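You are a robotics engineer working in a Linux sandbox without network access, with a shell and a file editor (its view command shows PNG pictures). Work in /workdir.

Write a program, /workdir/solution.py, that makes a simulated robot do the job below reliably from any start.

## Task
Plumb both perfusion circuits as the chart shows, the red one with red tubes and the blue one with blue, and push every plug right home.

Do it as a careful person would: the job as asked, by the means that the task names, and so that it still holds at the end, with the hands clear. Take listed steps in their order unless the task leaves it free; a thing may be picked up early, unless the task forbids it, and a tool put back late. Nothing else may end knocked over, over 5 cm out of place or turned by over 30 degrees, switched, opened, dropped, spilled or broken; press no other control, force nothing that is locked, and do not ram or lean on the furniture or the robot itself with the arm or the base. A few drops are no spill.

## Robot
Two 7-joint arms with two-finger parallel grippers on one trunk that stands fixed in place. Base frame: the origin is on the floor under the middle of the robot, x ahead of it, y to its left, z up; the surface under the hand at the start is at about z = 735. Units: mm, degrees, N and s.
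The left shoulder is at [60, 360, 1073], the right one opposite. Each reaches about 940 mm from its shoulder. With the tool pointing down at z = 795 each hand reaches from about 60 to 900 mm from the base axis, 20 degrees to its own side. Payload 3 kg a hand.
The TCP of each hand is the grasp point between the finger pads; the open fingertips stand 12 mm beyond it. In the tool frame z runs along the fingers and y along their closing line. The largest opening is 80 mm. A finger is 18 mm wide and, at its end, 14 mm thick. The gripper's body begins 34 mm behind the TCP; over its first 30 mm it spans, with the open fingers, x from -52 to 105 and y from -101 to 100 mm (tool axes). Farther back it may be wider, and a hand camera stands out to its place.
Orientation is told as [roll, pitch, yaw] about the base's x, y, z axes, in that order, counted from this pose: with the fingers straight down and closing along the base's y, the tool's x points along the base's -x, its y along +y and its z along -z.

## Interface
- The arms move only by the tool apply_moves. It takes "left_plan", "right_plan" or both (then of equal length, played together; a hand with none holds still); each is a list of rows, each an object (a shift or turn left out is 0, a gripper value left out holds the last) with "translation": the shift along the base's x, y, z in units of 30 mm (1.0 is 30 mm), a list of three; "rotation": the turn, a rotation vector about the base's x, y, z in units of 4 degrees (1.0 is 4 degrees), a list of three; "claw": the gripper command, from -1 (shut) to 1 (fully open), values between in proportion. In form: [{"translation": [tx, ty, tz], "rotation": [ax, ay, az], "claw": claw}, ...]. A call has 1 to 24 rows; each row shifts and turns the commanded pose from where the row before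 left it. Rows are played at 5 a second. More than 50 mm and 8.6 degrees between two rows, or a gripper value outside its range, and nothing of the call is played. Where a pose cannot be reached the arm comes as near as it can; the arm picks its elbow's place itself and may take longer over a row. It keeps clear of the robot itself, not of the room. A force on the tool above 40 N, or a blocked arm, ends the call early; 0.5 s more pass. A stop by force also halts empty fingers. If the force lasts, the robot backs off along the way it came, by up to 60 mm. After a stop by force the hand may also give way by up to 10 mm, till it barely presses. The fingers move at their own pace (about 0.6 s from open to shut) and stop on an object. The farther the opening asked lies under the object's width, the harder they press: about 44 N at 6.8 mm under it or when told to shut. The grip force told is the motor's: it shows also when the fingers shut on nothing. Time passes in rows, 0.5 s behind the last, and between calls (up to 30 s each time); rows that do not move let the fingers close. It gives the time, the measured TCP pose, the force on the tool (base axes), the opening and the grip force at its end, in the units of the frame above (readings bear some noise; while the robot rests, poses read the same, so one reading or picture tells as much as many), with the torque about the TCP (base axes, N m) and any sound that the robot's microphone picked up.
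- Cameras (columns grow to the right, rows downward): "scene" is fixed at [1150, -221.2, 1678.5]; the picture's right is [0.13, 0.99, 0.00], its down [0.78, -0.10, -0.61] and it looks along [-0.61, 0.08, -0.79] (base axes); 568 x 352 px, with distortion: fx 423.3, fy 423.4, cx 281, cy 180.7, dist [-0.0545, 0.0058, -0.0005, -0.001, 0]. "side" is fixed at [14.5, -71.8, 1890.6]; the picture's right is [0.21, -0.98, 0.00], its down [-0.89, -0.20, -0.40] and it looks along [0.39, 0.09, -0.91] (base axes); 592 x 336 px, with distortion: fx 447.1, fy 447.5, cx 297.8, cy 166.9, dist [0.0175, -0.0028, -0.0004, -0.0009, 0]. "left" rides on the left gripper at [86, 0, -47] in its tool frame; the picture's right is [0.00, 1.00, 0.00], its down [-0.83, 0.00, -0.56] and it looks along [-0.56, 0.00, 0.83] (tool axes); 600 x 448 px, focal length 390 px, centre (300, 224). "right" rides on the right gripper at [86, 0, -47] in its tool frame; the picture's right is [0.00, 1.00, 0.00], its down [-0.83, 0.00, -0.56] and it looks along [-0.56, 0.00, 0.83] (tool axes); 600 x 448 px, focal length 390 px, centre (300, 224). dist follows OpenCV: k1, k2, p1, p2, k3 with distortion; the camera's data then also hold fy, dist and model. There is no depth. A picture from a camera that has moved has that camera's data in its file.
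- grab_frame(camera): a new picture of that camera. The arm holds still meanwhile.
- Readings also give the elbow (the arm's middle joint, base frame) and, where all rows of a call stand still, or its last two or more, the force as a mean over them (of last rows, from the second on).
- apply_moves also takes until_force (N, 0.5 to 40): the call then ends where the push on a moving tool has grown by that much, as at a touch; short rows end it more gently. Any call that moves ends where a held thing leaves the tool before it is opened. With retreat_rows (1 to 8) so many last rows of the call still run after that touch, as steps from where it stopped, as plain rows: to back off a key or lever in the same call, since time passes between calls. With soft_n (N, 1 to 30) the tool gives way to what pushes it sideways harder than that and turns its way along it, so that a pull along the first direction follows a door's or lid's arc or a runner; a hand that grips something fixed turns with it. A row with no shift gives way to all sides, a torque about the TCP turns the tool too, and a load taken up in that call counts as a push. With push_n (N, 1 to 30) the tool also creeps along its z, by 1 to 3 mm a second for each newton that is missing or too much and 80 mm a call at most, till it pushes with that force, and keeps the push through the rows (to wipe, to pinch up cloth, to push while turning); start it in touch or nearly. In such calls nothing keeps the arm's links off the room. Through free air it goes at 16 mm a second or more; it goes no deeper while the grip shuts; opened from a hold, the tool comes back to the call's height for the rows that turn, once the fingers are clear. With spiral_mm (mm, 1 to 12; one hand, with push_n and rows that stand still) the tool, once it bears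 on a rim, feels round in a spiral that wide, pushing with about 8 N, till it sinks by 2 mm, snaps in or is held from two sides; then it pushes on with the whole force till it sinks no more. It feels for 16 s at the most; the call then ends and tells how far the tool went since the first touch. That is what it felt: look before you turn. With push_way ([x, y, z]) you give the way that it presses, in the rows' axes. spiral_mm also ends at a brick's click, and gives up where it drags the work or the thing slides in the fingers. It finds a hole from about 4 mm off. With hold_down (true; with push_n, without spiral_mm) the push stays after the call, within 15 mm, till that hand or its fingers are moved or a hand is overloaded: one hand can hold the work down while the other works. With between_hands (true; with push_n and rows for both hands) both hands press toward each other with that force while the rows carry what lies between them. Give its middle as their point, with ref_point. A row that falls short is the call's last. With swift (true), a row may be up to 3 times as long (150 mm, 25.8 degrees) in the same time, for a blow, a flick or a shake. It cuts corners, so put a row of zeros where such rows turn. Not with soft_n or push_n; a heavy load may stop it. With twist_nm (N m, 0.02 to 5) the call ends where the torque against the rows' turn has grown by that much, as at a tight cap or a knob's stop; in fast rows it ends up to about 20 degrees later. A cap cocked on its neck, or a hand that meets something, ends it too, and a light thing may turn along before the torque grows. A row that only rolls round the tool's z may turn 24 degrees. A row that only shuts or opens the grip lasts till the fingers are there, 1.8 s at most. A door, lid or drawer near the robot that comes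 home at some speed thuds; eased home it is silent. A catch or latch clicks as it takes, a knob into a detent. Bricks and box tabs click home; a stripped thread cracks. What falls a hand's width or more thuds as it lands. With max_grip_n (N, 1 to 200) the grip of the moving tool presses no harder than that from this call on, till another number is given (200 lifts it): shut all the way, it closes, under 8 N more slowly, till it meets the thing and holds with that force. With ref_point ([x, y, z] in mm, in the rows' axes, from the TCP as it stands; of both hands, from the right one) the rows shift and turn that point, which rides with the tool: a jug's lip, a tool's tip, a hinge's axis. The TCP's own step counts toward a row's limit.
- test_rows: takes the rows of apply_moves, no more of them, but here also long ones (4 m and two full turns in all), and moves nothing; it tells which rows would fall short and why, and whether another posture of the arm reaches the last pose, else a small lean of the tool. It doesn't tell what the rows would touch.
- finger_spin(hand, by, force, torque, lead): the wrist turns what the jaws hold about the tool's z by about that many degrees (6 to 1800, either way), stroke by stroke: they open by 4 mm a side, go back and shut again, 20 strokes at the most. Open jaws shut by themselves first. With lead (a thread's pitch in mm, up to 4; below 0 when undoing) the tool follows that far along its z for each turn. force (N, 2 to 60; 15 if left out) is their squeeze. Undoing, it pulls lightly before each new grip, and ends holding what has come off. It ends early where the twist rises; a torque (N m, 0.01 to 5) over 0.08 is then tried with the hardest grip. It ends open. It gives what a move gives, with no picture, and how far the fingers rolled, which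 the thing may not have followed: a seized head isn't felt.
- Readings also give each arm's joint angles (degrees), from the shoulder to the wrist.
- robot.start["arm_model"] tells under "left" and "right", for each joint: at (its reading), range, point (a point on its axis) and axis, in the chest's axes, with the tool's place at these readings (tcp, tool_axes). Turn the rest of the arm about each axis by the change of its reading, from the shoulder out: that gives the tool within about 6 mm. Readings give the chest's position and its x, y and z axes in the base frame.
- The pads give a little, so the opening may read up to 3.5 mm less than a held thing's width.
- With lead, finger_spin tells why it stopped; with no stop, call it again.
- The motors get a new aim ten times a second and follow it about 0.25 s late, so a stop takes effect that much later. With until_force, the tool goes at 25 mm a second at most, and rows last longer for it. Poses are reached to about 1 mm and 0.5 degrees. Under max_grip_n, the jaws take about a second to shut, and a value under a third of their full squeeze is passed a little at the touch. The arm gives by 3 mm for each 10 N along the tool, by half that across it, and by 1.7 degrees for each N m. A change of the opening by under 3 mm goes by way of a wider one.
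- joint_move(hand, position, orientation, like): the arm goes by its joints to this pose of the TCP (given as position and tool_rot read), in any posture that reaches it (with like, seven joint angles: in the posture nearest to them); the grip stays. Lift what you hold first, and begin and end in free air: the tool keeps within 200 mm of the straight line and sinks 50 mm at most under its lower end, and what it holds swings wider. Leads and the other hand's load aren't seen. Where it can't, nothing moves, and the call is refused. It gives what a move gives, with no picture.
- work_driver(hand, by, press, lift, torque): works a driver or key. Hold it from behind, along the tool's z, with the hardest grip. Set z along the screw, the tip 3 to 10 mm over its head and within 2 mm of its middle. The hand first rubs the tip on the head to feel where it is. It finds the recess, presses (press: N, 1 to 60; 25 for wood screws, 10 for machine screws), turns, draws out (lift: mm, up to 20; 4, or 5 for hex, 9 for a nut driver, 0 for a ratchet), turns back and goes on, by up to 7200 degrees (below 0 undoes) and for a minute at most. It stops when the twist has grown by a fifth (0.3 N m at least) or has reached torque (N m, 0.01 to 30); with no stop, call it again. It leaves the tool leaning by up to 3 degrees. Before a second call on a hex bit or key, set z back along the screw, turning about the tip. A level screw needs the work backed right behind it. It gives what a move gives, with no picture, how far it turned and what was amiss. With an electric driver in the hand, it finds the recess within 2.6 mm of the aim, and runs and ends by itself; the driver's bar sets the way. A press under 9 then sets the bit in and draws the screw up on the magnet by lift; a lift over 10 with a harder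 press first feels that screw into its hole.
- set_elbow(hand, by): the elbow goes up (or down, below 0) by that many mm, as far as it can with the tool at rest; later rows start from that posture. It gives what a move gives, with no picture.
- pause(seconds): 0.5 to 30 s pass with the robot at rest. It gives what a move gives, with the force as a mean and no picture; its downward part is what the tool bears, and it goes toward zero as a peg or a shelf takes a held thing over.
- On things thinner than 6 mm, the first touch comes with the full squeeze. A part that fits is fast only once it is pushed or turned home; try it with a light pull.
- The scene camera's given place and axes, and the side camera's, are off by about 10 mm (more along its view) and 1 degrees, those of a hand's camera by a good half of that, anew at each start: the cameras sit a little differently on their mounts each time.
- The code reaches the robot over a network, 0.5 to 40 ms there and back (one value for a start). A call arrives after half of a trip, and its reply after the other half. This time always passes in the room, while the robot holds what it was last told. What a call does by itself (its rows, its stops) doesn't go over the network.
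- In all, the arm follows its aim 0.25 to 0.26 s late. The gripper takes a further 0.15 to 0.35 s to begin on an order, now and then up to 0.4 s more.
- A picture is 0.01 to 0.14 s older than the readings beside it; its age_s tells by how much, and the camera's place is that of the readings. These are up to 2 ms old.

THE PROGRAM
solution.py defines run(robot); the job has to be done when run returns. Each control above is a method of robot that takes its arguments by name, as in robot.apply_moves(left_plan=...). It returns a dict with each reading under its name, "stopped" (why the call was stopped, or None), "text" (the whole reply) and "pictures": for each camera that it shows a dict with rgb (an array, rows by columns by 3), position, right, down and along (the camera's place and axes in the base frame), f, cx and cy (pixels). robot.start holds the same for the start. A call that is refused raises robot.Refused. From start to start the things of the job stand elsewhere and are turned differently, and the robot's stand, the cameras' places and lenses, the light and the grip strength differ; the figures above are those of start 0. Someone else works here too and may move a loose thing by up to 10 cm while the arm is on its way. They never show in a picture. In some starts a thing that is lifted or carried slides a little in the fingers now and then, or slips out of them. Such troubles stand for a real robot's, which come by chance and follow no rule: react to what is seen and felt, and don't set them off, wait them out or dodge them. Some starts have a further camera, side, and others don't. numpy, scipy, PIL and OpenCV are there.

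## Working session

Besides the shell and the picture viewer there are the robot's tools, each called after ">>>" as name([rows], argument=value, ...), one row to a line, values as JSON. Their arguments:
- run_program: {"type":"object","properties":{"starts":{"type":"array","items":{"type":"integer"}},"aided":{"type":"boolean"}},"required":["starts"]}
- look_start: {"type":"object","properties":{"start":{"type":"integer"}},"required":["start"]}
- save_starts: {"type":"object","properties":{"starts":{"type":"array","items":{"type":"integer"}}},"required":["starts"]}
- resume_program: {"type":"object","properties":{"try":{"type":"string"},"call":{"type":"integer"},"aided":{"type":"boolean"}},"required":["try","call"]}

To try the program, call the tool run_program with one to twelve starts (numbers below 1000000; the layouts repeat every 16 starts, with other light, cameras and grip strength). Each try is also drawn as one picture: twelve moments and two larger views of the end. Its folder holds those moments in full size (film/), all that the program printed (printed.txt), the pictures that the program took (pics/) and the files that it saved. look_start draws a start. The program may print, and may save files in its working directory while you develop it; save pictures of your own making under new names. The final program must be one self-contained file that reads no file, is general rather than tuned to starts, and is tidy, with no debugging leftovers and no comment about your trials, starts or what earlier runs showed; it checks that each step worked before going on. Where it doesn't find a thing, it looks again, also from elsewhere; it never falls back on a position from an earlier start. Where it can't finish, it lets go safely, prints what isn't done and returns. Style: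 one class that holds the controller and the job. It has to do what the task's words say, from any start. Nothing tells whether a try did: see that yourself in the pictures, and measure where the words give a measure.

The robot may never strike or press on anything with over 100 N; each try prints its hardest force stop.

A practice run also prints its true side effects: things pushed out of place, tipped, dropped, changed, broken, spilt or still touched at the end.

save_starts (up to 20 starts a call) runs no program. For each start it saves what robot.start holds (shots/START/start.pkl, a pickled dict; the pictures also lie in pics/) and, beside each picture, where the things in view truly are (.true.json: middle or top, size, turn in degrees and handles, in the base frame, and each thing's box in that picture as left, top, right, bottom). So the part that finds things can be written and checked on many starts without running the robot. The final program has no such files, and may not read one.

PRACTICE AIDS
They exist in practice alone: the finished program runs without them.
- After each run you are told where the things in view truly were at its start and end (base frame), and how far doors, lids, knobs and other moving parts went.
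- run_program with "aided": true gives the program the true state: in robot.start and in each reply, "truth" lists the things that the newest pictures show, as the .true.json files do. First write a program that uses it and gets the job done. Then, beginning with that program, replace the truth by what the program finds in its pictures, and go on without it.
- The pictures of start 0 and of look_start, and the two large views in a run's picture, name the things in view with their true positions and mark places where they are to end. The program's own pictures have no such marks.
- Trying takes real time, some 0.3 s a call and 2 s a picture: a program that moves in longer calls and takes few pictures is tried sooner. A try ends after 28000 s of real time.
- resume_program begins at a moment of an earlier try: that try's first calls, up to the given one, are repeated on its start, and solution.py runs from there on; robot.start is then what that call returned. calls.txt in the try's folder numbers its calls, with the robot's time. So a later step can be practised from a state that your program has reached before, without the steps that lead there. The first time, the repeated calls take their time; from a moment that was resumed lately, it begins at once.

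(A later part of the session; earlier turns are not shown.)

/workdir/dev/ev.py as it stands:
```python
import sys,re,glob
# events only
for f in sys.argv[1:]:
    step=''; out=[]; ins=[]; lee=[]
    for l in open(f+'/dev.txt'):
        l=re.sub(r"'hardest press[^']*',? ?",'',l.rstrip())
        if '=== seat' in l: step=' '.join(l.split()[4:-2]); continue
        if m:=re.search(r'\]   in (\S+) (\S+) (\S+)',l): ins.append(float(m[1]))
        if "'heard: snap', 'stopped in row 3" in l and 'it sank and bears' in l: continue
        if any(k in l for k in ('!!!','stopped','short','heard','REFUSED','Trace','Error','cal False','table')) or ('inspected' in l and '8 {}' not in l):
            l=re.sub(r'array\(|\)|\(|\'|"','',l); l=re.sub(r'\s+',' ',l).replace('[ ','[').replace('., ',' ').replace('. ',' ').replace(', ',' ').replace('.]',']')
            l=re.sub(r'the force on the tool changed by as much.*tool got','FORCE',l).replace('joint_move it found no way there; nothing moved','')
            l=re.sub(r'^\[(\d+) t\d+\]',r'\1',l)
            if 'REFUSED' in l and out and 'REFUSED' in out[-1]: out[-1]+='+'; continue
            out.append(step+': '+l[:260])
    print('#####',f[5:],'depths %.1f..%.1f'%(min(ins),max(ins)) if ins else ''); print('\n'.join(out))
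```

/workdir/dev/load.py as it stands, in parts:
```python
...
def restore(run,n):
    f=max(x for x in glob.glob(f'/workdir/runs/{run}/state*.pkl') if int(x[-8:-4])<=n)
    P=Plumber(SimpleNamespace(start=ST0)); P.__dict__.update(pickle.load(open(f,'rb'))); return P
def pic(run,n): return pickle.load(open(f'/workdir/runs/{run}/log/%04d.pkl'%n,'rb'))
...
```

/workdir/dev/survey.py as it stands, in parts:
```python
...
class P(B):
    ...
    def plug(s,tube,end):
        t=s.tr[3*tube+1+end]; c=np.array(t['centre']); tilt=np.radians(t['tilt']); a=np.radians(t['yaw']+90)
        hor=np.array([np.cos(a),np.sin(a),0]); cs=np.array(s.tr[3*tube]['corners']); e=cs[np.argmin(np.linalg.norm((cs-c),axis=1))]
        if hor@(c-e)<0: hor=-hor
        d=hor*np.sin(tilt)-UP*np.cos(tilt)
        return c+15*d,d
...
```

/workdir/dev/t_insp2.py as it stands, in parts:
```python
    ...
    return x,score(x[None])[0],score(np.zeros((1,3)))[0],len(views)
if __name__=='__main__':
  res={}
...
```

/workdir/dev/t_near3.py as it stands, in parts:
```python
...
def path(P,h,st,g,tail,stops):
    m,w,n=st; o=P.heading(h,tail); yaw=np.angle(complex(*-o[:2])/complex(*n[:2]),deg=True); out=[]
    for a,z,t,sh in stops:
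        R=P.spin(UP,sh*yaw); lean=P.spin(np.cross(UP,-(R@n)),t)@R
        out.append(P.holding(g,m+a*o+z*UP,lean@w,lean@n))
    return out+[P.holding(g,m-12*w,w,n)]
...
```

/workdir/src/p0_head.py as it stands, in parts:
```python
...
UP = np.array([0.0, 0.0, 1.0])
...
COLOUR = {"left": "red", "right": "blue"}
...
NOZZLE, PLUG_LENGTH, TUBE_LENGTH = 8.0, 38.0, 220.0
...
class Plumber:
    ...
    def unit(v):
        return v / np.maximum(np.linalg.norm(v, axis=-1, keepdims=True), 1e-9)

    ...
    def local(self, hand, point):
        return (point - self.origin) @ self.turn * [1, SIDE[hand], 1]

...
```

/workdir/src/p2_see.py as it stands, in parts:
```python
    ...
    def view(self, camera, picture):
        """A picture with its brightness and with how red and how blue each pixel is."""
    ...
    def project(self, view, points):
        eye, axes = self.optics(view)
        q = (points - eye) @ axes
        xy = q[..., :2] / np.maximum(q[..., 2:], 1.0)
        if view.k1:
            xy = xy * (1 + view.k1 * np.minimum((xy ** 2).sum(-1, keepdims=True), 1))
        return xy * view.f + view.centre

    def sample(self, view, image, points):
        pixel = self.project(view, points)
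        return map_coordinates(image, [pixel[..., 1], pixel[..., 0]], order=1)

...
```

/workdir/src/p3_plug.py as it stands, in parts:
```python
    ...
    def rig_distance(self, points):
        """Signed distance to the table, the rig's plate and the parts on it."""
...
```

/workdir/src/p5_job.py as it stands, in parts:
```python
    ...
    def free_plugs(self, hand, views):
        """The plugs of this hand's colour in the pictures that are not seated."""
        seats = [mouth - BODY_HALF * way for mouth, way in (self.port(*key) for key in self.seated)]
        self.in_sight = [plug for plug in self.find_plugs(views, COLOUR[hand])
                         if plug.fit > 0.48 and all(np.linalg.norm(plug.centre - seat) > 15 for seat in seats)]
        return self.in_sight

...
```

>>> run_program(starts=[96,97,98,99,101,102])

```text
start 96: the program ran to its end; ended at 1277 s after 671 calls; force stops 1, the hardest at 40 N; side effects: none; picture: runs/028_start96/film.png
truly, at the start (base frame, mm): red tube middle [598.0, 163.0, 739.0]; red plug middle [468.0, 158.0, 741.0], turned -88.0 degrees; red plug middle [729.0, 172.0, 741.0], turned -86.0 degrees; red tube middle [458.0, 194.0, 739.0]; red plug middle [328.0, 205.0, 741.0], turned -91.0 degrees; red plug middle [586.0, 169.0, 741.0], turned -104.0 degrees; red tube middle [551.0, 247.0, 739.0]; red plug middle [420.0, 254.0, 741.0], turned -97.0 degrees; red plug middle [680.0, 260.0, 741.0], turned -79.0 degrees; red tube middle [474.0, 347.0, 739.0]; red plug middle [353.0, 398.0, 741.0], turned -113.0 degrees; red plug middle [595.0, 297.0, 741.0], turned -113.0 degrees; blue tube middle [448.0, -388.0, 739.0]; blue plug middle [318.0, -384.0, 741.0], turned -87.0 degrees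; blue plug middle [578.0, -407.0, 741.0], turned -100.0 degrees; blue tube middle [552.0, -399.0, 739.0]
truly, at the end (base frame, mm): red tube middle [458.0, 58.0, 873.0]; red plug middle [410.0, 46.0, 784.0], turned -57.0 degrees; red plug middle [505.0, 85.0, 830.0], turned 2.0 degrees; red tube middle [586.0, 35.0, 839.0]; red plug middle [603.0, -11.0, 785.0], turned 90.0 degrees; red plug middle [635.0, 85.0, 830.0], turned 6.0 degrees; red tube middle [524.0, -71.0, 802.0]; red plug middle [603.0, -59.0, 785.0], turned 90.0 degrees; red plug middle [495.0, -70.0, 792.0], turned 90.0 degrees; red tube middle [470.0, -38.0, 836.0]; red plug middle [495.0, -26.0, 792.0], turned -88.0 degrees; red plug middle [410.0, -10.0, 784.0], turned 150.0 degrees; blue tube middle [586.0, -235.0, 839.0]; blue plug middle [603.0, -189.0, 785.0], turned 90.0 degrees; blue plug middle [635.0, -285.0, 830.0], turned 175.0 degrees; blue tube middle [522.0, -124.0, 795.0]
Both circuits are plumbed and every plug is home.
seated 16 calls 671

start 97: the program ran to its end; ended at 1562 s after 728 calls; force stops 0; side effects: none; picture: runs/028_start97/film.png
truly, at the start (base frame, mm): red tube middle [671.0, 246.0, 740.0]; red plug middle [551.0, 194.0, 743.0], turned -67.0 degrees; red plug middle [790.0, 300.0, 741.0], turned -65.0 degrees; red tube middle [718.0, 273.0, 740.0]; red plug middle [592.0, 240.0, 746.0], turned -72.0 degrees; red plug middle [847.0, 297.0, 741.0], turned -81.0 degrees; red tube middle [609.0, 270.0, 739.0]; red plug middle [479.0, 288.0, 741.0], turned -97.0 degrees; red plug middle [739.0, 254.0, 741.0], turned -97.0 degrees; red tube middle [641.0, 232.0, 739.0]; red plug middle [511.0, 250.0, 741.0], turned -97.0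 degrees; red plug middle [771.0, 216.0, 741.0], turned -96.0 degrees; blue tube middle [684.0, -350.0, 739.0]; blue plug middle [561.0, -305.0, 741.0], turned -109.0 degrees; blue plug middle [807.0, -394.0, 741.0], turned -109.0 degrees; blue tube middle [706.0, -356.0, 740.0]
truly, at the end (base frame, mm): red tube middle [623.0, -24.0, 826.0]; red plug middle [595.0, -20.0, 792.0], turned -91.0 degrees; red plug middle [703.0, -9.0, 785.0], turned -90.0 degrees; red tube middle [559.0, 106.0, 873.0]; red plug middle [510.0, 96.0, 784.0], turned -147.0 degrees; red plug middle [605.0, 135.0, 830.0], turned 85.0 degrees; red tube middle [684.0, 88.0, 835.0]; red plug middle [703.0, 39.0, 785.0], turned 90.0 degrees; red plug middle [735.0, 135.0, 830.0], turned 3.0 degrees; red tube middle [566.0, 17.0, 846.0]; red plug middle [510.0, 40.0, 784.0], turned -47.0 degrees; red plug middle [595.0, 24.0, 792.0], turned 72.0 degrees; blue tube middle [564.0, -108.0, 835.0]; blue plug middle [510.0, -140.0, 784.0], turned -136.0 degrees; blue plug middle [595.0, -124.0, 792.0], turned 129.0 degrees; blue tube middle [692.0, -244.0, 761.0]
Not done: blue CHIP OUT, blue WASTE
seated 14 calls 727

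start 98: the program ran to its end; ended at 1412 s after 750 calls; force stops 0; side effects: none; picture: runs/028_start98/film.png
truly, at the start (base frame, mm): red tube middle [502.0, 208.0, 739.0]; red plug middle [372.0, 219.0, 741.0], turned -95.0 degrees; red plug middle [633.0, 196.0, 741.0], turned -95.0 degrees; red tube middle [572.0, 298.0, 739.0]; red plug middle [442.0, 281.0, 742.0], turned -82.0 degrees; red plug middle [703.0, 311.0, 741.0], turned -87.0 degrees; red tube middle [447.0, 295.0, 739.0]; red plug middle [316.0, 309.0, 741.0], turned -95.0 degrees; red plug middle [577.0, 285.0, 741.0], turned -93.0 degrees; red tube middle [541.0, 410.0, 739.0]; red plug middle [419.0, 460.0, 741.0], turned -112.0 degrees; red plug middle [662.0, 361.0, 741.0], turned -112.0 degrees; blue tube middle [515.0, -348.0, 740.0]; blue plug middle [387.0, -318.0, 742.0], turned -104.0 degrees; blue plug middle [643.0, -373.0, 741.0], turned -99.0 degrees; blue tube middle [451.0, -340.0, 739.0]
truly, at the end (base frame, mm): red tube middle [420.0, 12.0, 836.0]; red plug middle [445.0, 24.0, 792.0], turned -108.0 degrees; red plug middle [360.0, 40.0, 784.0], turned 150.0 degrees; red tube middle [408.0, 108.0, 873.0]; red plug middle [360.0, 96.0, 784.0], turned -56.0 degrees; red plug middle [455.0, 135.0, 830.0], turned 0.0 degrees; red tube middle [474.0, -25.0, 794.0]; red plug middle [553.0, -9.0, 785.0], turned 91.0 degrees; red plug middle [445.0, -20.0, 792.0], turned 92.0 degrees; red tube middle [536.0, 86.0, 838.0]; red plug middle [585.0, 135.0, 830.0], turned -170.0 degrees; red plug middle [553.0, 39.0, 785.0], turned -90.0 degrees; blue tube middle [418.0, -111.0, 836.0]; blue plug middle [360.0, -140.0, 784.0], turned -149.0 degrees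; blue plug middle [445.0, -124.0, 792.0], turned 95.0 degrees; blue tube middle [534.0, -187.0, 836.0]
red FEED: something is in the fingers' way
Both circuits are plumbed and every plug is home.
seated 16 calls 744

start 99: the program ran to its end; ended at 1424 s after 781 calls; force stops 0; side effects: none; picture: runs/028_start99/film.png
truly, at the start (base frame, mm): red tube middle [675.0, 350.0, 739.0]; red plug middle [556.0, 296.0, 741.0], turned -65.0 degrees; red plug middle [795.0, 404.0, 741.0], turned -67.0 degrees; red tube middle [561.0, 335.0, 739.0]; red plug middle [435.0, 372.0, 741.0], turned -103.0 degrees; red plug middle [684.0, 289.0, 741.0], turned -111.0 degrees; red tube middle [626.0, 427.0, 739.0]; red plug middle [496.0, 444.0, 741.0], turned -97.0 degrees; red plug middle [756.0, 410.0, 741.0], turned -97.0 degrees; red tube middle [580.0, 509.0, 739.0]; red plug middle [451.0, 530.0, 741.0], turned -99.0 degrees; red plug middle [709.0, 488.0, 741.0], turned -99.0 degrees; blue tube middle [551.0, -238.0, 739.0]; blue plug middle [421.0, -253.0, 741.0], turned -83.0 degrees; blue plug middle [681.0, -223.0, 741.0], turned -83.0 degrees; blue tube middle [586.0, -290.0, 739.0]
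truly, at the end (base frame, mm): red tube middle [458.0, 200.0, 870.0]; red plug middle [505.0, 235.0, 830.0], turned 13.0 degrees; red plug middle [410.0, 196.0, 784.0], turned -151.0 degrees; red tube middle [468.0, 113.0, 837.0]; red plug middle [410.0, 140.0, 784.0], turned -45.0 degrees; red plug middle [495.0, 124.0, 792.0], turned 85.0 degrees; red tube middle [523.0, 78.0, 804.0]; red plug middle [603.0, 91.0, 785.0], turned 90.0 degrees; red plug middle [495.0, 80.0, 792.0], turned 90.0 degrees; red tube middle [585.0, 184.0, 838.0]; red plug middle [635.0, 235.0, 830.0], turned -174.0 degrees; red plug middle [603.0, 139.0, 785.0], turned -90.0 degrees; blue tube middle [467.0, -10.0, 838.0]; blue plug middle [410.0, -40.0, 784.0], turned -134.0 degrees; blue plug middle [495.0, -24.0, 792.0], turned 95.0 degrees; blue tube middle [459.0, -108.0, 873.0]
Both circuits are plumbed and every plug is home.
seated 16 calls 768

start 101: the program ran to its end; ended at 1132 s after 627 calls; force stops 0; side effects: none; picture: runs/028_start101/film.png
truly, at the start (base frame, mm): red tube middle [501.0, 175.0, 739.0]; red plug middle [370.0, 188.0, 741.0], turned -96.0 degrees; red plug middle [631.0, 161.0, 741.0], turned -96.0 degrees; red tube middle [576.0, 265.0, 740.0]; red plug middle [468.0, 191.0, 741.0], turned -56.0 degrees; red plug middle [685.0, 338.0, 741.0], turned -56.0 degrees; red tube middle [616.0, 258.0, 739.0]; red plug middle [491.0, 299.0, 741.0], turned -108.0 degrees; red plug middle [742.0, 223.0, 741.0], turned -103.0 degrees; red tube middle [515.0, 362.0, 739.0]; red plug middle [397.0, 305.0, 741.0], turned -64.0 degrees; red plug middle [632.0, 420.0, 741.0], turned -64.0 degrees; blue tube middle [560.0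, -415.0, 739.0]; blue plug middle [434.0, -381.0, 741.0], turned -105.0 degrees; blue plug middle [687.0, -449.0, 741.0], turned -105.0 degrees; blue tube middle [608.0, -455.0, 739.0]
truly, at the end (base frame, mm): red tube middle [523.0, -73.0, 818.0]; red plug middle [495.0, -70.0, 792.0], turned -90.0 degrees; red plug middle [603.0, -59.0, 785.0], turned -90.0 degrees; red tube middle [466.0, -39.0, 838.0]; red plug middle [410.0, -10.0, 784.0], turned -27.0 degrees; red plug middle [495.0, -26.0, 792.0], turned 68.0 degrees; red tube middle [457.0, 58.0, 873.0]; red plug middle [410.0, 46.0, 784.0], turned -56.0 degrees; red plug middle [505.0, 85.0, 830.0], turned 5.0 degrees; red tube middle [585.0, 36.0, 837.0]; red plug middle [603.0, -11.0, 785.0], turned 90.0 degrees; red plug middle [635.0, 85.0, 830.0], turned 5.0 degrees; blue tube middle [468.0, -161.0, 837.0]; blue plug middle [410.0, -190.0, 784.0], turned -151.0 degrees; blue plug middle [495.0, -174.0, 792.0], turned 94.0 degrees; blue tube middle [460.0, -257.0, 873.0]
Both circuits are plumbed and every plug is home.
seated 16 calls 627

start 102: the program ran to its end; ended at 1320 s after 696 calls; force stops 0; side effects: none; picture: runs/028_start102/film.png
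truly, at the start (base frame, mm): red tube middle [429.0, 121.0, 739.0]; red plug middle [298.0, 124.0, 741.0], turned -92.0 degrees; red plug middle [560.0, 117.0, 741.0], turned -92.0 degrees; red tube middle [452.0, 170.0, 739.0]; red plug middle [321.0, 165.0, 741.0], turned -88.0 degrees; red plug middle [583.0, 176.0, 741.0], turned -88.0 degrees; red tube middle [552.0, 227.0, 739.0]; red plug middle [422.0, 244.0, 741.0], turned -98.0 degrees; red plug middle [682.0, 209.0, 741.0], turned -98.0 degrees; red tube middle [508.0, 300.0, 739.0]; red plug middle [391.0, 359.0, 741.0], turned -117.0 degrees; red plug middle [625.0, 241.0, 741.0], turned -117.0 degrees; blue tube middle [461.0, -402.0, 739.0]; blue plug middle [330.0, -407.0, 741.0], turned -88.0 degrees; blue plug middle [592.0, -397.0, 741.0], turned -88.0 degrees; blue tube middle [521.0, -475.0, 739.0]
truly, at the end (base frame, mm): red tube middle [473.0, -124.0, 825.0]; red plug middle [445.0, -120.0, 792.0], turned -90.0 degrees; red plug middle [553.0, -109.0, 785.0], turned -90.0 degrees; red tube middle [536.0, -12.0, 835.0]; red plug middle [585.0, 35.0, 830.0], turned -154.0 degrees; red plug middle [553.0, -61.0, 785.0], turned -90.0 degrees; red tube middle [417.0, -86.0, 836.0]; red plug middle [360.0, -60.0, 784.0], turned -30.0 degrees; red plug middle [445.0, -76.0, 792.0], turned 123.0 degrees; red tube middle [408.0, 8.0, 873.0]; red plug middle [455.0, 35.0, 830.0], turned 174.0 degrees; red plug middle [360.0, -4.0, 784.0], turned 126.0 degrees; blue tube middle [416.0, -306.0, 869.0]; blue plug middle [455.0, -335.0, 830.0], turned -99.0 degrees; blue plug middle [360.0, -296.0, 785.0], turned 53.0 degrees; blue tube middle [422.0, -214.0, 828.0]
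Both circuits are plumbed and every plug is home.
seated 16 calls 688
```

```bash
cd /workdir; python3 dev/ev.py runs/028_*; grep -v "\] #" runs/028_start97/dev.txt | sed -n '/seat r CHIP OUT #1/,$p' | cut -c1-220
```

```text
##### 028_start101 depths 6.6..9.1
l PUMP OUT #1: 173 apply_moves [stopped in row 10 left hand: FORCE]
##### 028_start102 depths 6.5..9.1
r FEED #1: 131 REFUSED  [-72 50 109 161 -78 108 -37] [-94 97 113 166 -72 108 -18]+++++++
r CHIP OUT #1: 559 !!! table
##### 028_start96 depths 7.1..10.1
r PUMP IN #1: 121 apply_moves [stopped in row 3 right hand: the force on the tool passed its limit at 40 N the readings are from after the stop; the commanded pose is now the measured one]
l CHIP OUT #1: 477 !!! table
##### 028_start97 depths 7.3..10.0
r PUMP OUT #1: 219 REFUSED  [-59 -8 70 110 8 65 -45] [-54 59 102 120 -66 79 -118]
r CHIP IN #1: 382 plan 5 0s !!! sweep [-57 241 15] 38 lean10 lee39
r CHIP IN #1: 386 apply_moves [stopped in row 19 right hand: FORCE]
r CHIP IN #1: 386 short [0.8 -1.3 7.8] [1 30 6 132 22 19 -104] [1.2 0.5 2.8]
r CHIP IN #1: 387 apply_moves [stopped in row 6 right hand: FORCE]
r CHIP IN #1: 387 short [-5.4 23.4 0.9] [-1 30 6 132 22 19 -105] [0.3 0.6 1.9]
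r CHIP IN #2: 396 plan 6 0s !!! sweep [-58 249 17] 117 lean0 lee38
l CHIP OUT #1: 517 !!! table
r WASTE #1: 726 inspected right 6 {}
##### 028_start98 depths 6.5..9.1
: 25 cal False 8 [476.4 -50.7 734.7] 1.0044804441591353
l FEED #1: 85 apply_moves [stopped in row 9 left hand: FORCE]
l FEED #1: 85 short [1.2 1.5 4.5] [-54 -75 107 132 94 89 5] [1.1 -0.2 0.5]
l FEED #1: 85 !!! setback something is in the fingers way w 24.1
l CHIP IN #1: 370 !!! table
r CHIP IN #1: 468 !!! table
r CHIP IN #2: 502 REFUSED  [-38 -77 101 152 62 61 74] [-33 -82 108 147 54 57 80]+++++
##### 028_start99 depths 7.6..10.7
: 25 cal False 8 [525.2 49.6 735.2] 0.9975608708974238
l CHIP OUT #1: 466 plan 9 0s !!! sweep [20 260 14] 111 lean0 lee27
l CHIP OUT #2: 493 REFUSED  [-47 -68 45 163 -131 -16 -5] [-51 -69 51 158 -70 17 14]++++++++
l WASTE #1: 520 !!! unplug
l WASTE #1: 529 apply_moves [heard: pop]
l WASTE #1: 529 REFUSED  [-33 -93 120 155 94 40 36] [-38 -80 118 156 87 29 35]+
l WASTE #1: 537 !!! table
l WASTE #1: 568 inspected left 6 {}
l WASTE #1: 589 inspected right 6 {}
l CHIP OUT #3: 618 REFUSED  [-38 -80 116 157 71 32 54] [-36 -81 123 157 74 21 51]+
[593 t1169] === seat r CHIP OUT #1 cpu 246
[600 t1179]   plugs 3 1
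[606 t1202]   plugs 3 1
[612 t1219]   plugs 3 1
[618 t1243]   plugs 3 0
[619 t1246]     posture differs [ -0.9   1.6  14.7 129.5  -8.2  50.8 -70.8] [ 12.3   1.5   1.6 129.6  -7.6  50.6 -71.2]
[624 t1257]   plugs 3 4
[624 t1257]   plan 3 0s  None
[630 t1288]   plugs 3 2
[630 t1288]   plan 3 0s  None
[636 t1324]   plugs 3 1
[636 t1324]   plan 3 0s  None
[636 t1324]   plan 3 0s  None
[638 t1336] === seat r CHIP OUT #2 cpu 315
[644 t1344]   plugs 3 1
[650 t1365]   plugs 3 1
[656 t1381]   plugs 3 1
[662 t1404]   plugs 3 0
[668 t1418]   plugs 3 3
[668 t1418]   plan 3 0s  None
[668 t1418]   plan 3 0s  None
[674 t1444]   plugs 3 2
[674 t1444]   plan 3 0s  None
[680 t1476]   plugs 3 1
[680 t1476]   plan 3 0s  None
[680 t1476]   plan 3 0s  None
[682 t1490] === seat r WASTE #1 cpu 375
[705 t1524] inspected left 8 {}
[726 t1558] inspected right 6 {}
[727 t1562] END 14 cpu 380
```

View /workdir/runs/028_start97/film.png

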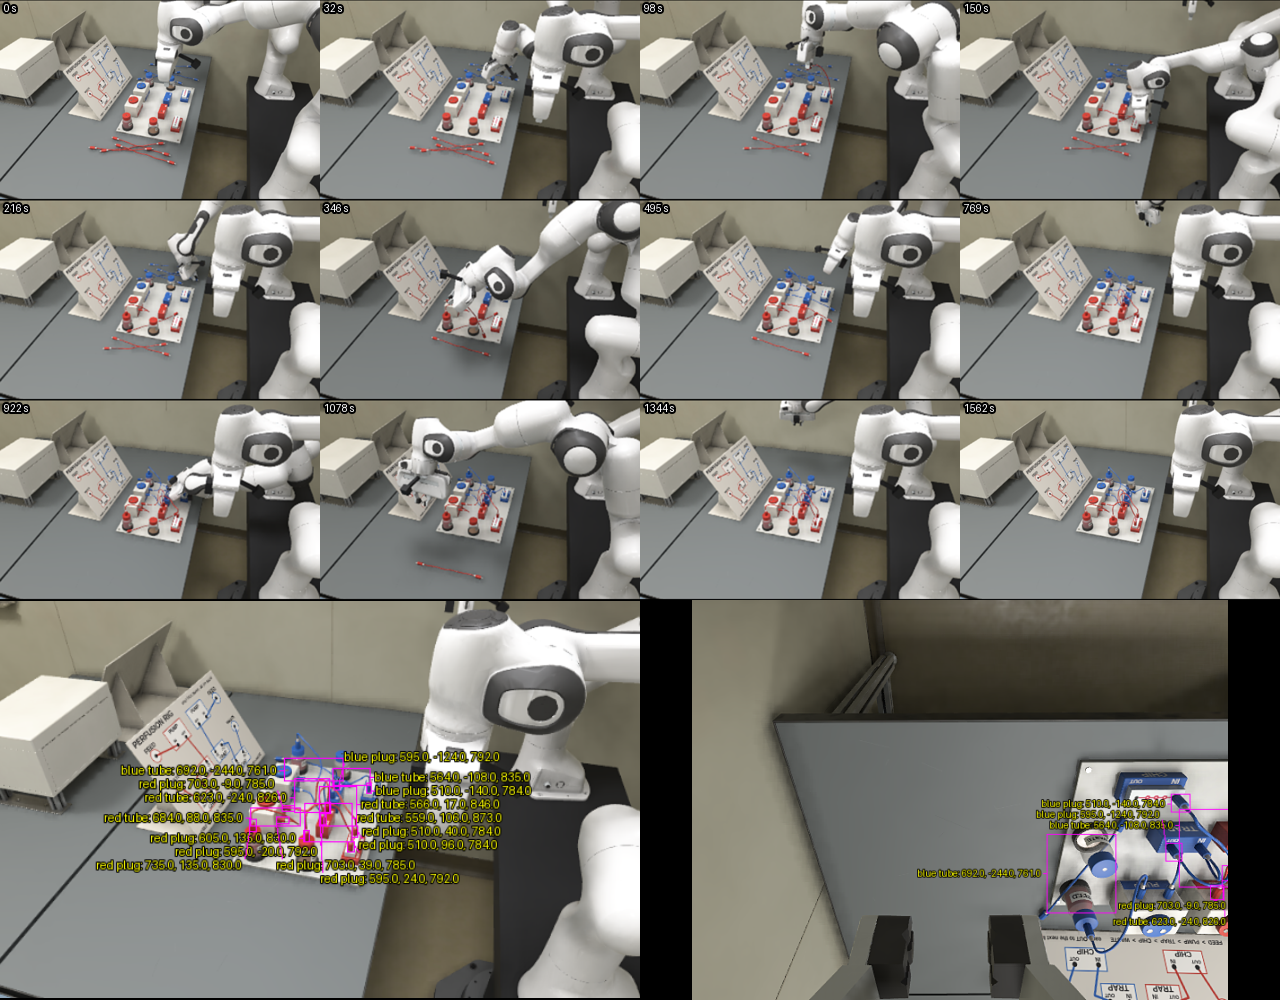

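```bash
cd /workdir; grep -E "seat r|\] # \[|picked|plan .*sl|sweep" runs/028_start97/dev.txt | awk '/=== seat r/{p=1} /=== seat l/{p=0} p' | cut -c1-200 | head -120; cat dev/mont.py
```

```text
[90 t176] === seat r PUMP IN #1 cpu 44
[98 t188] # [-105  466    6]0.81 [-166  314    6]0.80 [-78 250   6]0.79 [-43 382   6]0.78 [118 378   6]0.77 [183 425   6]0.69 [196 348   6]0.68
[98 t188]   plan 240 2s [-166.  314.    6.] sl55 sk0 c2 p25 lee13
[106 t215]   picked 0.93 w 11.5 
[122 t244] === seat r FEED #1 cpu 61
[128 t257] # [-191   86   12]0.87 [-66 132  15]0.83
[128 t257]   plan 204 0s [-191.   86.   12.] sl45 sk0 c0 p st100 lee32
[136 t277]   picked 0.94 w 12.1 
[162 t314] # [-129  302    6]0.78 [-102  239    6]0.77 [172 338   6]0.73 [160 264   6]0.72 [106 223  16]0.71
[162 t314]   plan 75 2s [172. 338.   6.] sl45 sk0 c1 p0 lee9
[171 t340]   picked 0.94 w 12.1 
[194 t382] # [-189   66    3]0.87 [-108   25   18]0.69
[194 t382]   plan 144 0s [-189.   66.    3.] sl45 sk0 c0 p st0 lee22
[196 t398] === seat r PUMP OUT #1 cpu 99
[203 t409] # [-105  466    6]0.81 [-78 250   6]0.78 [183 425   6]0.72 [196 348   6]0.68 [-63 133  13]0.53
[203 t409]   plan 120 1s [183. 425.   6.] sl40 sk0 c1 p25 lee10
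[203 t409]   plan 96 1s [183. 425.   6.] sl45 sk0 c0 p25 lee6
[212 t433]   picked 0.95 w 11.8 
[239 t486] # [-190   25    3]0.87 [-66 132  16]0.85
[239 t486]   plan 148 0s [-190.   25.    3.] sl45 sk0 c0 p st-0 lee23
[248 t514] # [-189   66    3]0.87 [-108   25   18]0.69
[248 t514]   plan 144 0s [-189.   66.    3.] sl45 sk0 c0 p st0 lee22
[256 t539]   picked 0.98 w 12.1 
[274 t561] === seat r TRAP IN #1 cpu 137
[281 t576] # [-190   25    2]0.88 [-66 132  16]0.84
[281 t576]   plan 148 0s [-190.   25.    2.] sl45 sk0 c0 p st-0 lee26
[290 t598]   picked 0.95 w 11.9 
[316 t630] # [-129  302    6]0.77 [106 223  16]0.68 [160 264   6]0.66
[316 t630]   plan 30 1s [-129.  302.    6.] sl62 sk0 c3 p0 lee18
[316 t630]   plan 21 1s [-129.  302.    6.] sl70 sk0 c5 p0 lee23
[316 t630]   plan 12 1s [-127.  307.    6.] sl55 sk-15 c9 p0 lee8
[324 t648]   picked 0.95 w 11.6 
[347 t690] # [-19 268   1]0.85 [104 223  18]0.73
[347 t690]   plan 135 0s [-19. 268.   1.] sl50 sk0 c2 p st0 lee24
[356 t707]   picked 0.96 w 12.4 
[374 t729] === seat r CHIP IN #1 cpu 157
[382 t742] # [-78 250   6]0.78 [195 348   6]0.67 [-64 133  13]0.54
[382 t742]   plan 5 0s !!! sweep [-57. 241.  15.] 38 lean10 lee39
[390 t764] === seat r CHIP IN #2 cpu 163
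[396 t771] # [-81 262   6]0.78 [196 348   7]0.69 [-63 133  13]0.52
[396 t771]   plan 6 0s !!! sweep [-58. 249.  17.] 117 lean0 lee38
[405 t799] === seat r CHIP IN #3 cpu 167
[411 t807] # [-73 386   6]0.81 [212 333   7]0.68 [-64 133  13]0.51
[411 t807]   plan 54 3s [-73. 386.   6.] sl62 sk0 c3 p0 lee28
[411 t807]   plan 45 3s [-73. 386.   6.] sl70 sk0 c5 p0 lee41
[411 t807]   plan 36 6s [-72. 391.   6.] sl55 sk15 c9 p0 lee15
[419 t841]   picked 0.95 w 11.6 
[436 t870] === seat r TRAP OUT #1 cpu 192
[443 t886] # [-13 263   2]0.85 [-65 134  14]0.51
[443 t886]   plan 125 0s [-13. 263.   2.] sl45 sk0 c3 p st-0 lee22
[452 t902]   picked 0.92 w 12.2 
[478 t936] # [106 223  16]0.68
[484 t955] # [104 224  18]0.69
[493 t979] # [106 224  17]0.75
[505 t1010] # [-108   25   16]0.79 [52 43 55]0.45
[505 t1010]   plan 3 0s [-111.   29.   16.] sl110 sk-15 c25 p45 lee15
[513 t1036]   picked 0.59 w 11.8 
[533 t1068] # [-125  421    5]0.79 [166 417   6]0.74
[533 t1068]   plan 108 3s [-125.  421.    5.] sl45 sk0 c0 p0 lee19
[541 t1088]   picked 0.96 w 12.1 
[567 t1133] # [-26 322   2]0.86
[567 t1133]   plan 192 0s [-26. 322.   2.] sl45 sk0 c0 p st85 lee41
[575 t1147]   picked 0.98 w 12.4 
[593 t1169] === seat r CHIP OUT #1 cpu 246
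[600 t1179] # [-63 133  13]0.54
[606 t1202] # [-64 133  12]0.45
[612 t1219] # [203 235   4]0.84
[624 t1257] # [-65 133  14]0.82 [52 91 55]0.51 [52 43 55]0.50 [-38  80  65]0.45
[630 t1288] # [202 234   3]0.88 [-64 133  14]0.82
[636 t1324] # [-66 132  16]0.85
[638 t1336] === seat r CHIP OUT #2 cpu 315
[644 t1344] # [-63 133  13]0.53
[650 t1365] # [-65 134  14]0.44
[656 t1381] # [203 235   4]0.85
[668 t1418] # [-65 133  14]0.81 [52 43 55]0.49 [-38  80  65]0.45
[674 t1444] # [202 234   4]0.89 [-64 133  14]0.82
[680 t1476] # [-66 132  14]0.86
[682 t1490] === seat r WASTE #1 cpu 375
[726 t1558] # seat r FEED (0.6, 0.26)
[726 t1558] # seat r PUMP IN (1.2, -1.15)
[726 t1558] # seat r PUMP OUT (1.1, -1.07)
[726 t1558] # seat r TRAP IN (0.2, -0.17)
[726 t1558] # seat r TRAP OUT (0.3, -0.07)
[726 t1558] # seat r CHIP IN (0.4, -0.36)
import sys,pickle,glob,numpy as np,cv2
# mont.py run:n[+k] ... : montage of the logged pictures at or after call n
ims=[]
for a in sys.argv[1:]:
    run,n=a.split(':'); n,k=(n+'+1').split('+')[:2]
    fs=[f for f in sorted(glob.glob(f'/workdir/runs/{run}/log/*')) if int(f[-8:-4])>=int(n)][:int(k)]
    for f in fs:
        d=pickle.load(open(f,'rb')); im=np.zeros((448,600,3),np.uint8); r=d['rgb'][:448,:600]; im[:r.shape[0],:r.shape[1]]=r
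        cv2.putText(im,f"{run[-7:]} {d['n']} {d['cam']} {d['tag']}",(4,14),0,0.5,(255,255,0),1); ims.append(im)
c=min(3,len(ims)); ims+=[ims[0]*0]*(-len(ims)%c)
cv2.imwrite('/workdir/v/m.png',np.vstack([np.hstack(ims[i:i+c]) for i in range(0,len(ims),c)])[...,::-1])
```

```bash
cd /workdir; python3 dev/mont.py 028_start97:90+3 028_start97:619+3 028_start97:625+3
```

```text
(no output)
```

View /workdir/v/m.png

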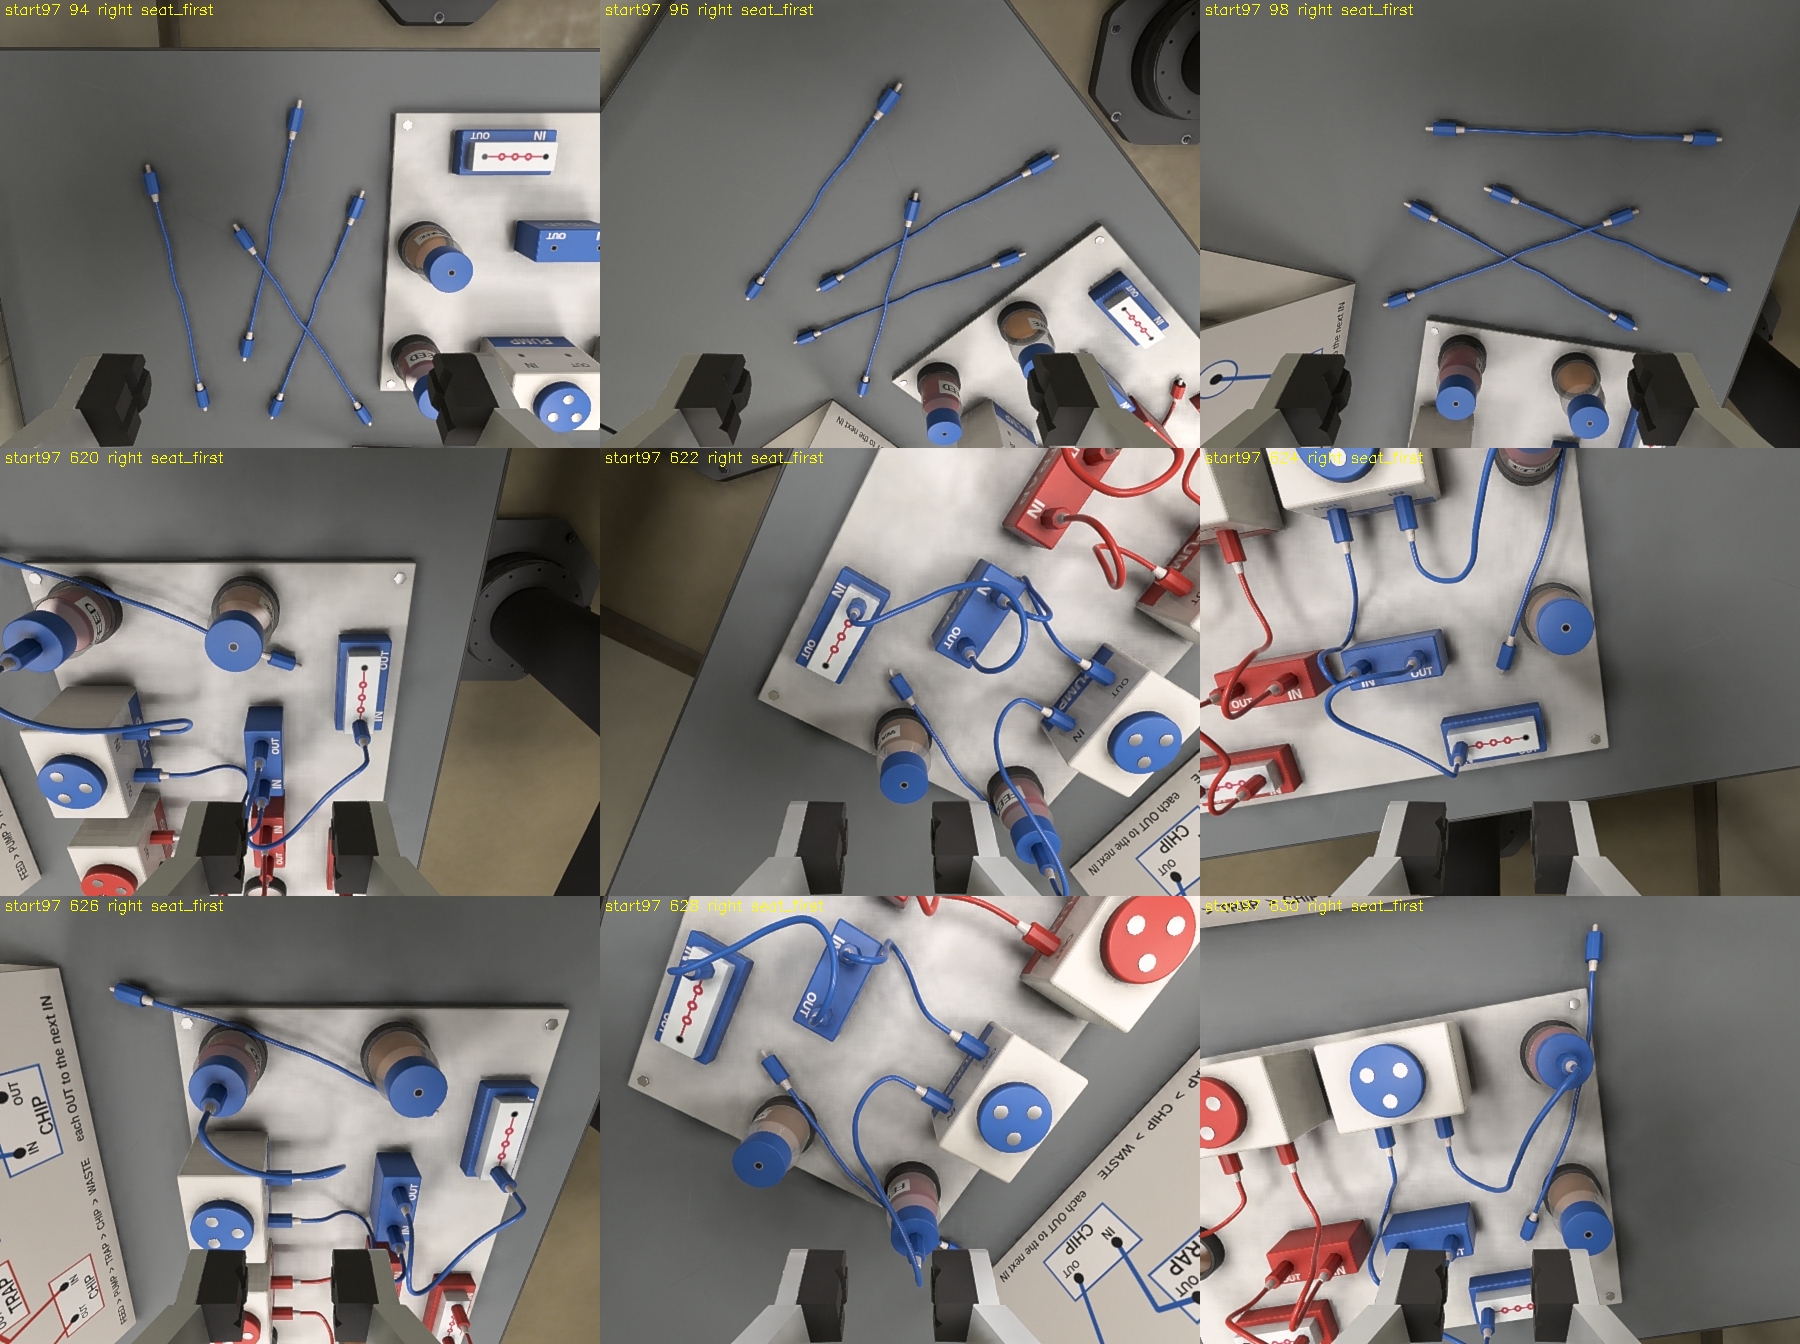

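```bash
cd /workdir; ls shots shots/1 shots/1/pics; python3 - <<'E'
import json,glob
for f in glob.glob('/workdir/shots/1/pics/*.true.json'):
    T=json.load(open(f)); T=T if isinstance(T,list) else T.get('things',T)
    print(f,len(T),[t['name'] for t in T][:40])
print([t for t in T if 'tube' in t['name']][:1])
E
cat dev/data.py | head -40
```

```text
shots:
0
1
10
11
12
13
14
15
2
3
4
5
6
7
8
9

shots/1:
pics
start.pkl

shots/1/pics:
000_left.json
000_left.png
000_left.true.json
000_right.json
000_right.png
000_right.true.json
000_scene.json
000_scene.png
000_scene.true.json
000_side.json
000_side.png
000_side.true.json
/workdir/shots/1/pics/000_side.true.json 16 ['red tube', 'red plug', 'red plug', 'red tube', 'red plug', 'red plug', 'red tube', 'red plug', 'red plug', 'red tube', 'red plug', 'red plug', 'blue tube', 'blue plug', 'blue plug', 'blue tube']
/workdir/shots/1/pics/000_scene.true.json 16 ['red tube', 'red plug', 'red plug', 'red tube', 'red plug', 'red plug', 'red tube', 'red plug', 'red plug', 'red tube', 'red plug', 'red plug', 'blue tube', 'blue plug', 'blue plug', 'blue tube']
/workdir/shots/1/pics/000_right.true.json 16 ['red tube', 'red plug', 'red plug', 'red tube', 'red plug', 'red plug', 'red tube', 'red plug', 'red plug', 'red tube', 'red plug', 'red plug', 'blue tube', 'blue plug', 'blue plug', 'blue tube']
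/workdir/shots/1/pics/000_left.true.json 16 ['red tube', 'red plug', 'red plug', 'red tube', 'red plug', 'red plug', 'red tube', 'red plug', 'red plug', 'red tube', 'red plug', 'red plug', 'blue tube', 'blue plug', 'blue plug', 'blue tube']
[{'name': 'red tube', 'centre': [671.0, 245.0, 740.0], 'corners': [[771.0, 291.0, 741.0], [771.0, 291.0, 741.0], [571.0, 201.0, 742.0], [571.0, 201.0, 742.0]], 'top_z': 743.0, 'box': [231, 68, 322, 239]}]
import pickle,glob,numpy as np,cv2
def survey(s): return pickle.load(open(glob.glob(f'/workdir/runs/01[01]_start{s}/log.pkl')[0],'rb'))
```

```bash
cd /workdir; cat > dev/scans.py <<'E'
exec(open('/workdir/dev/load.py').read())
import os,re
# cache: every first table scan (3 views) of seat_first with its plugs
out=[]
for run in sorted(os.path.basename(f) for f in glob.glob('/workdir/runs/02[2358]_*')):
    D=[pickle.load(open(f,'rb')) for f in sorted(glob.glob(f'/workdir/runs/{run}/log/*'))]
    for sf in sorted(glob.glob(f'/workdir/runs/{run}/state*.pkl')):
        n=int(sf[-8:-4]); V=[d for d in D if d['n']>n][:3]
        if len(V)<3 or any(d['tag']!='seat_first' for d in V) or V[0]['step'][1] not in('PUMP IN','PUMP OUT','CHIP IN'): continue
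        P=restore(run,n); h=V[0]['cam']; W=[P.view(h,d) for d in V]
        plugs=[p for p in P.free_plugs(h,W) if P.rig_distance(p.centre)<30]
        out.append(dict(run=run,n=n,h=h,port=V[0]['step'][1],pics=[d['n'] for d in V],plugs=plugs))
    print(run,len(out),flush=True)
pickle.dump(out,open('/workdir/dev/scans.pkl','wb'))
E
time python3 dev/scans.py | tail -1
```

```text
Still running in the background as job /tmp/bash_jobs.1000/bbb7f42013ee (pid 8544).
```

```bash
cd /workdir; cat /tmp/bash_jobs.1000/bbb7f42013ee/stdout /tmp/bash_jobs.1000/bbb7f42013ee/stderr; cat /tmp/bash_jobs.1000/bbb7f42013ee/rc; ls -la dev/scans.pkl; ps aux | grep scans | head
```

```text
028_start99 224

real	15m17.589s
user	15m4.915s
sys	0m6.228s
0
-rw-r--r-- 1 agent agent 268003 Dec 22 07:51 dev/scans.pkl
agent     8573  0.0  0.0   4320  2648 ?        S    08:01   0:00 grep scans
```

```bash
cd /workdir; cat > dev/t_cross.py <<'E'
exec(open('/workdir/dev/load.py').read())
S=pickle.load(open('/workdir/dev/scans.pkl','rb'))
def course(self, views, colour, plug):
    ridges = [cv2.GaussianBlur(view.tint[colour], (0, 0), 1.3) for view in views]
    points, way = [plug.tip - PLUG_LENGTH * plug.axis], -plug.axis
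    bends = np.array(list(product(np.linspace(-0.25, 0.25, 25), np.linspace(-0.16, 0.16, 17))))
    for _ in range(int(TUBE_LENGTH / 6) - 3):
        ways = self.unit(way + bends @ [self.unit(np.cross(way, UP)), UP])
        ahead = points[-1] + ways[:, None] * np.arange(4, 25, 2)[:, None]
        seen = np.mean([self.sample(view, ridge, ahead) for view, ridge in zip(views, ridges)], (0, 2))
        way = ways[np.argmax(seen - 0.5 * (bends ** 2).sum(1))]
        if seen.max() < 0.35: break
        points.append(points[-1] + 6 * way)
    return np.array(points)
def load(s):
    P=restore(s['run'],s['n']); return P,[P.view(s['h'],pic(s['run'],n)) for n in s['pics']]
if __name__=='__main__':
    ims=[]
    for s in [s for s in S if s['port']=='PUMP IN' and s['run'].startswith('028')][int(sys.argv[1]):][:4]:
        P,V=load(s); im=cv2.resize(pic(s['run'],s['pics'][2])['rgb'][...,::-1],None,fx=1.5,fy=1.5,interpolation=cv2.INTER_CUBIC)[100:560].copy(); pl=np.zeros((200,900,3),np.uint8)
        for i,p in enumerate(s['plugs']):
            c=course(P,V,COLOUR[s['h']],p); col=[(0,255,0),(0,255,255),(255,255,0),(255,0,255),(255,255,255),(0,128,255),(128,128,255),(255,128,128)][i%8]
            for q in P.project(V[2],c): cv2.circle(im,tuple(((q+.5)*1.5-[.5,100.5]).round().astype(int)),1,col,-1)
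            L=P.local(s['h'],c); cv2.polylines(pl,[np.c_[P.project(V[2],c)[:,0]*1.5,180-L[:,2]*12].astype(np.int32)],False,col)
        for z in (0,2,6,10): pl[180-z*12]=80
        cv2.putText(im,s['run']+s['h'],(4,14),0,0.5,(255,255,0),1); ims.append(np.vstack([im,pl]))
    cv2.imwrite('/workdir/v/c.png',np.vstack([np.hstack(ims[:2]),np.hstack(ims[2:])]))
E
time python3 dev/t_cross.py 4
```

```text
real	0m3.976s
user	0m3.692s
sys	0m0.219s
```

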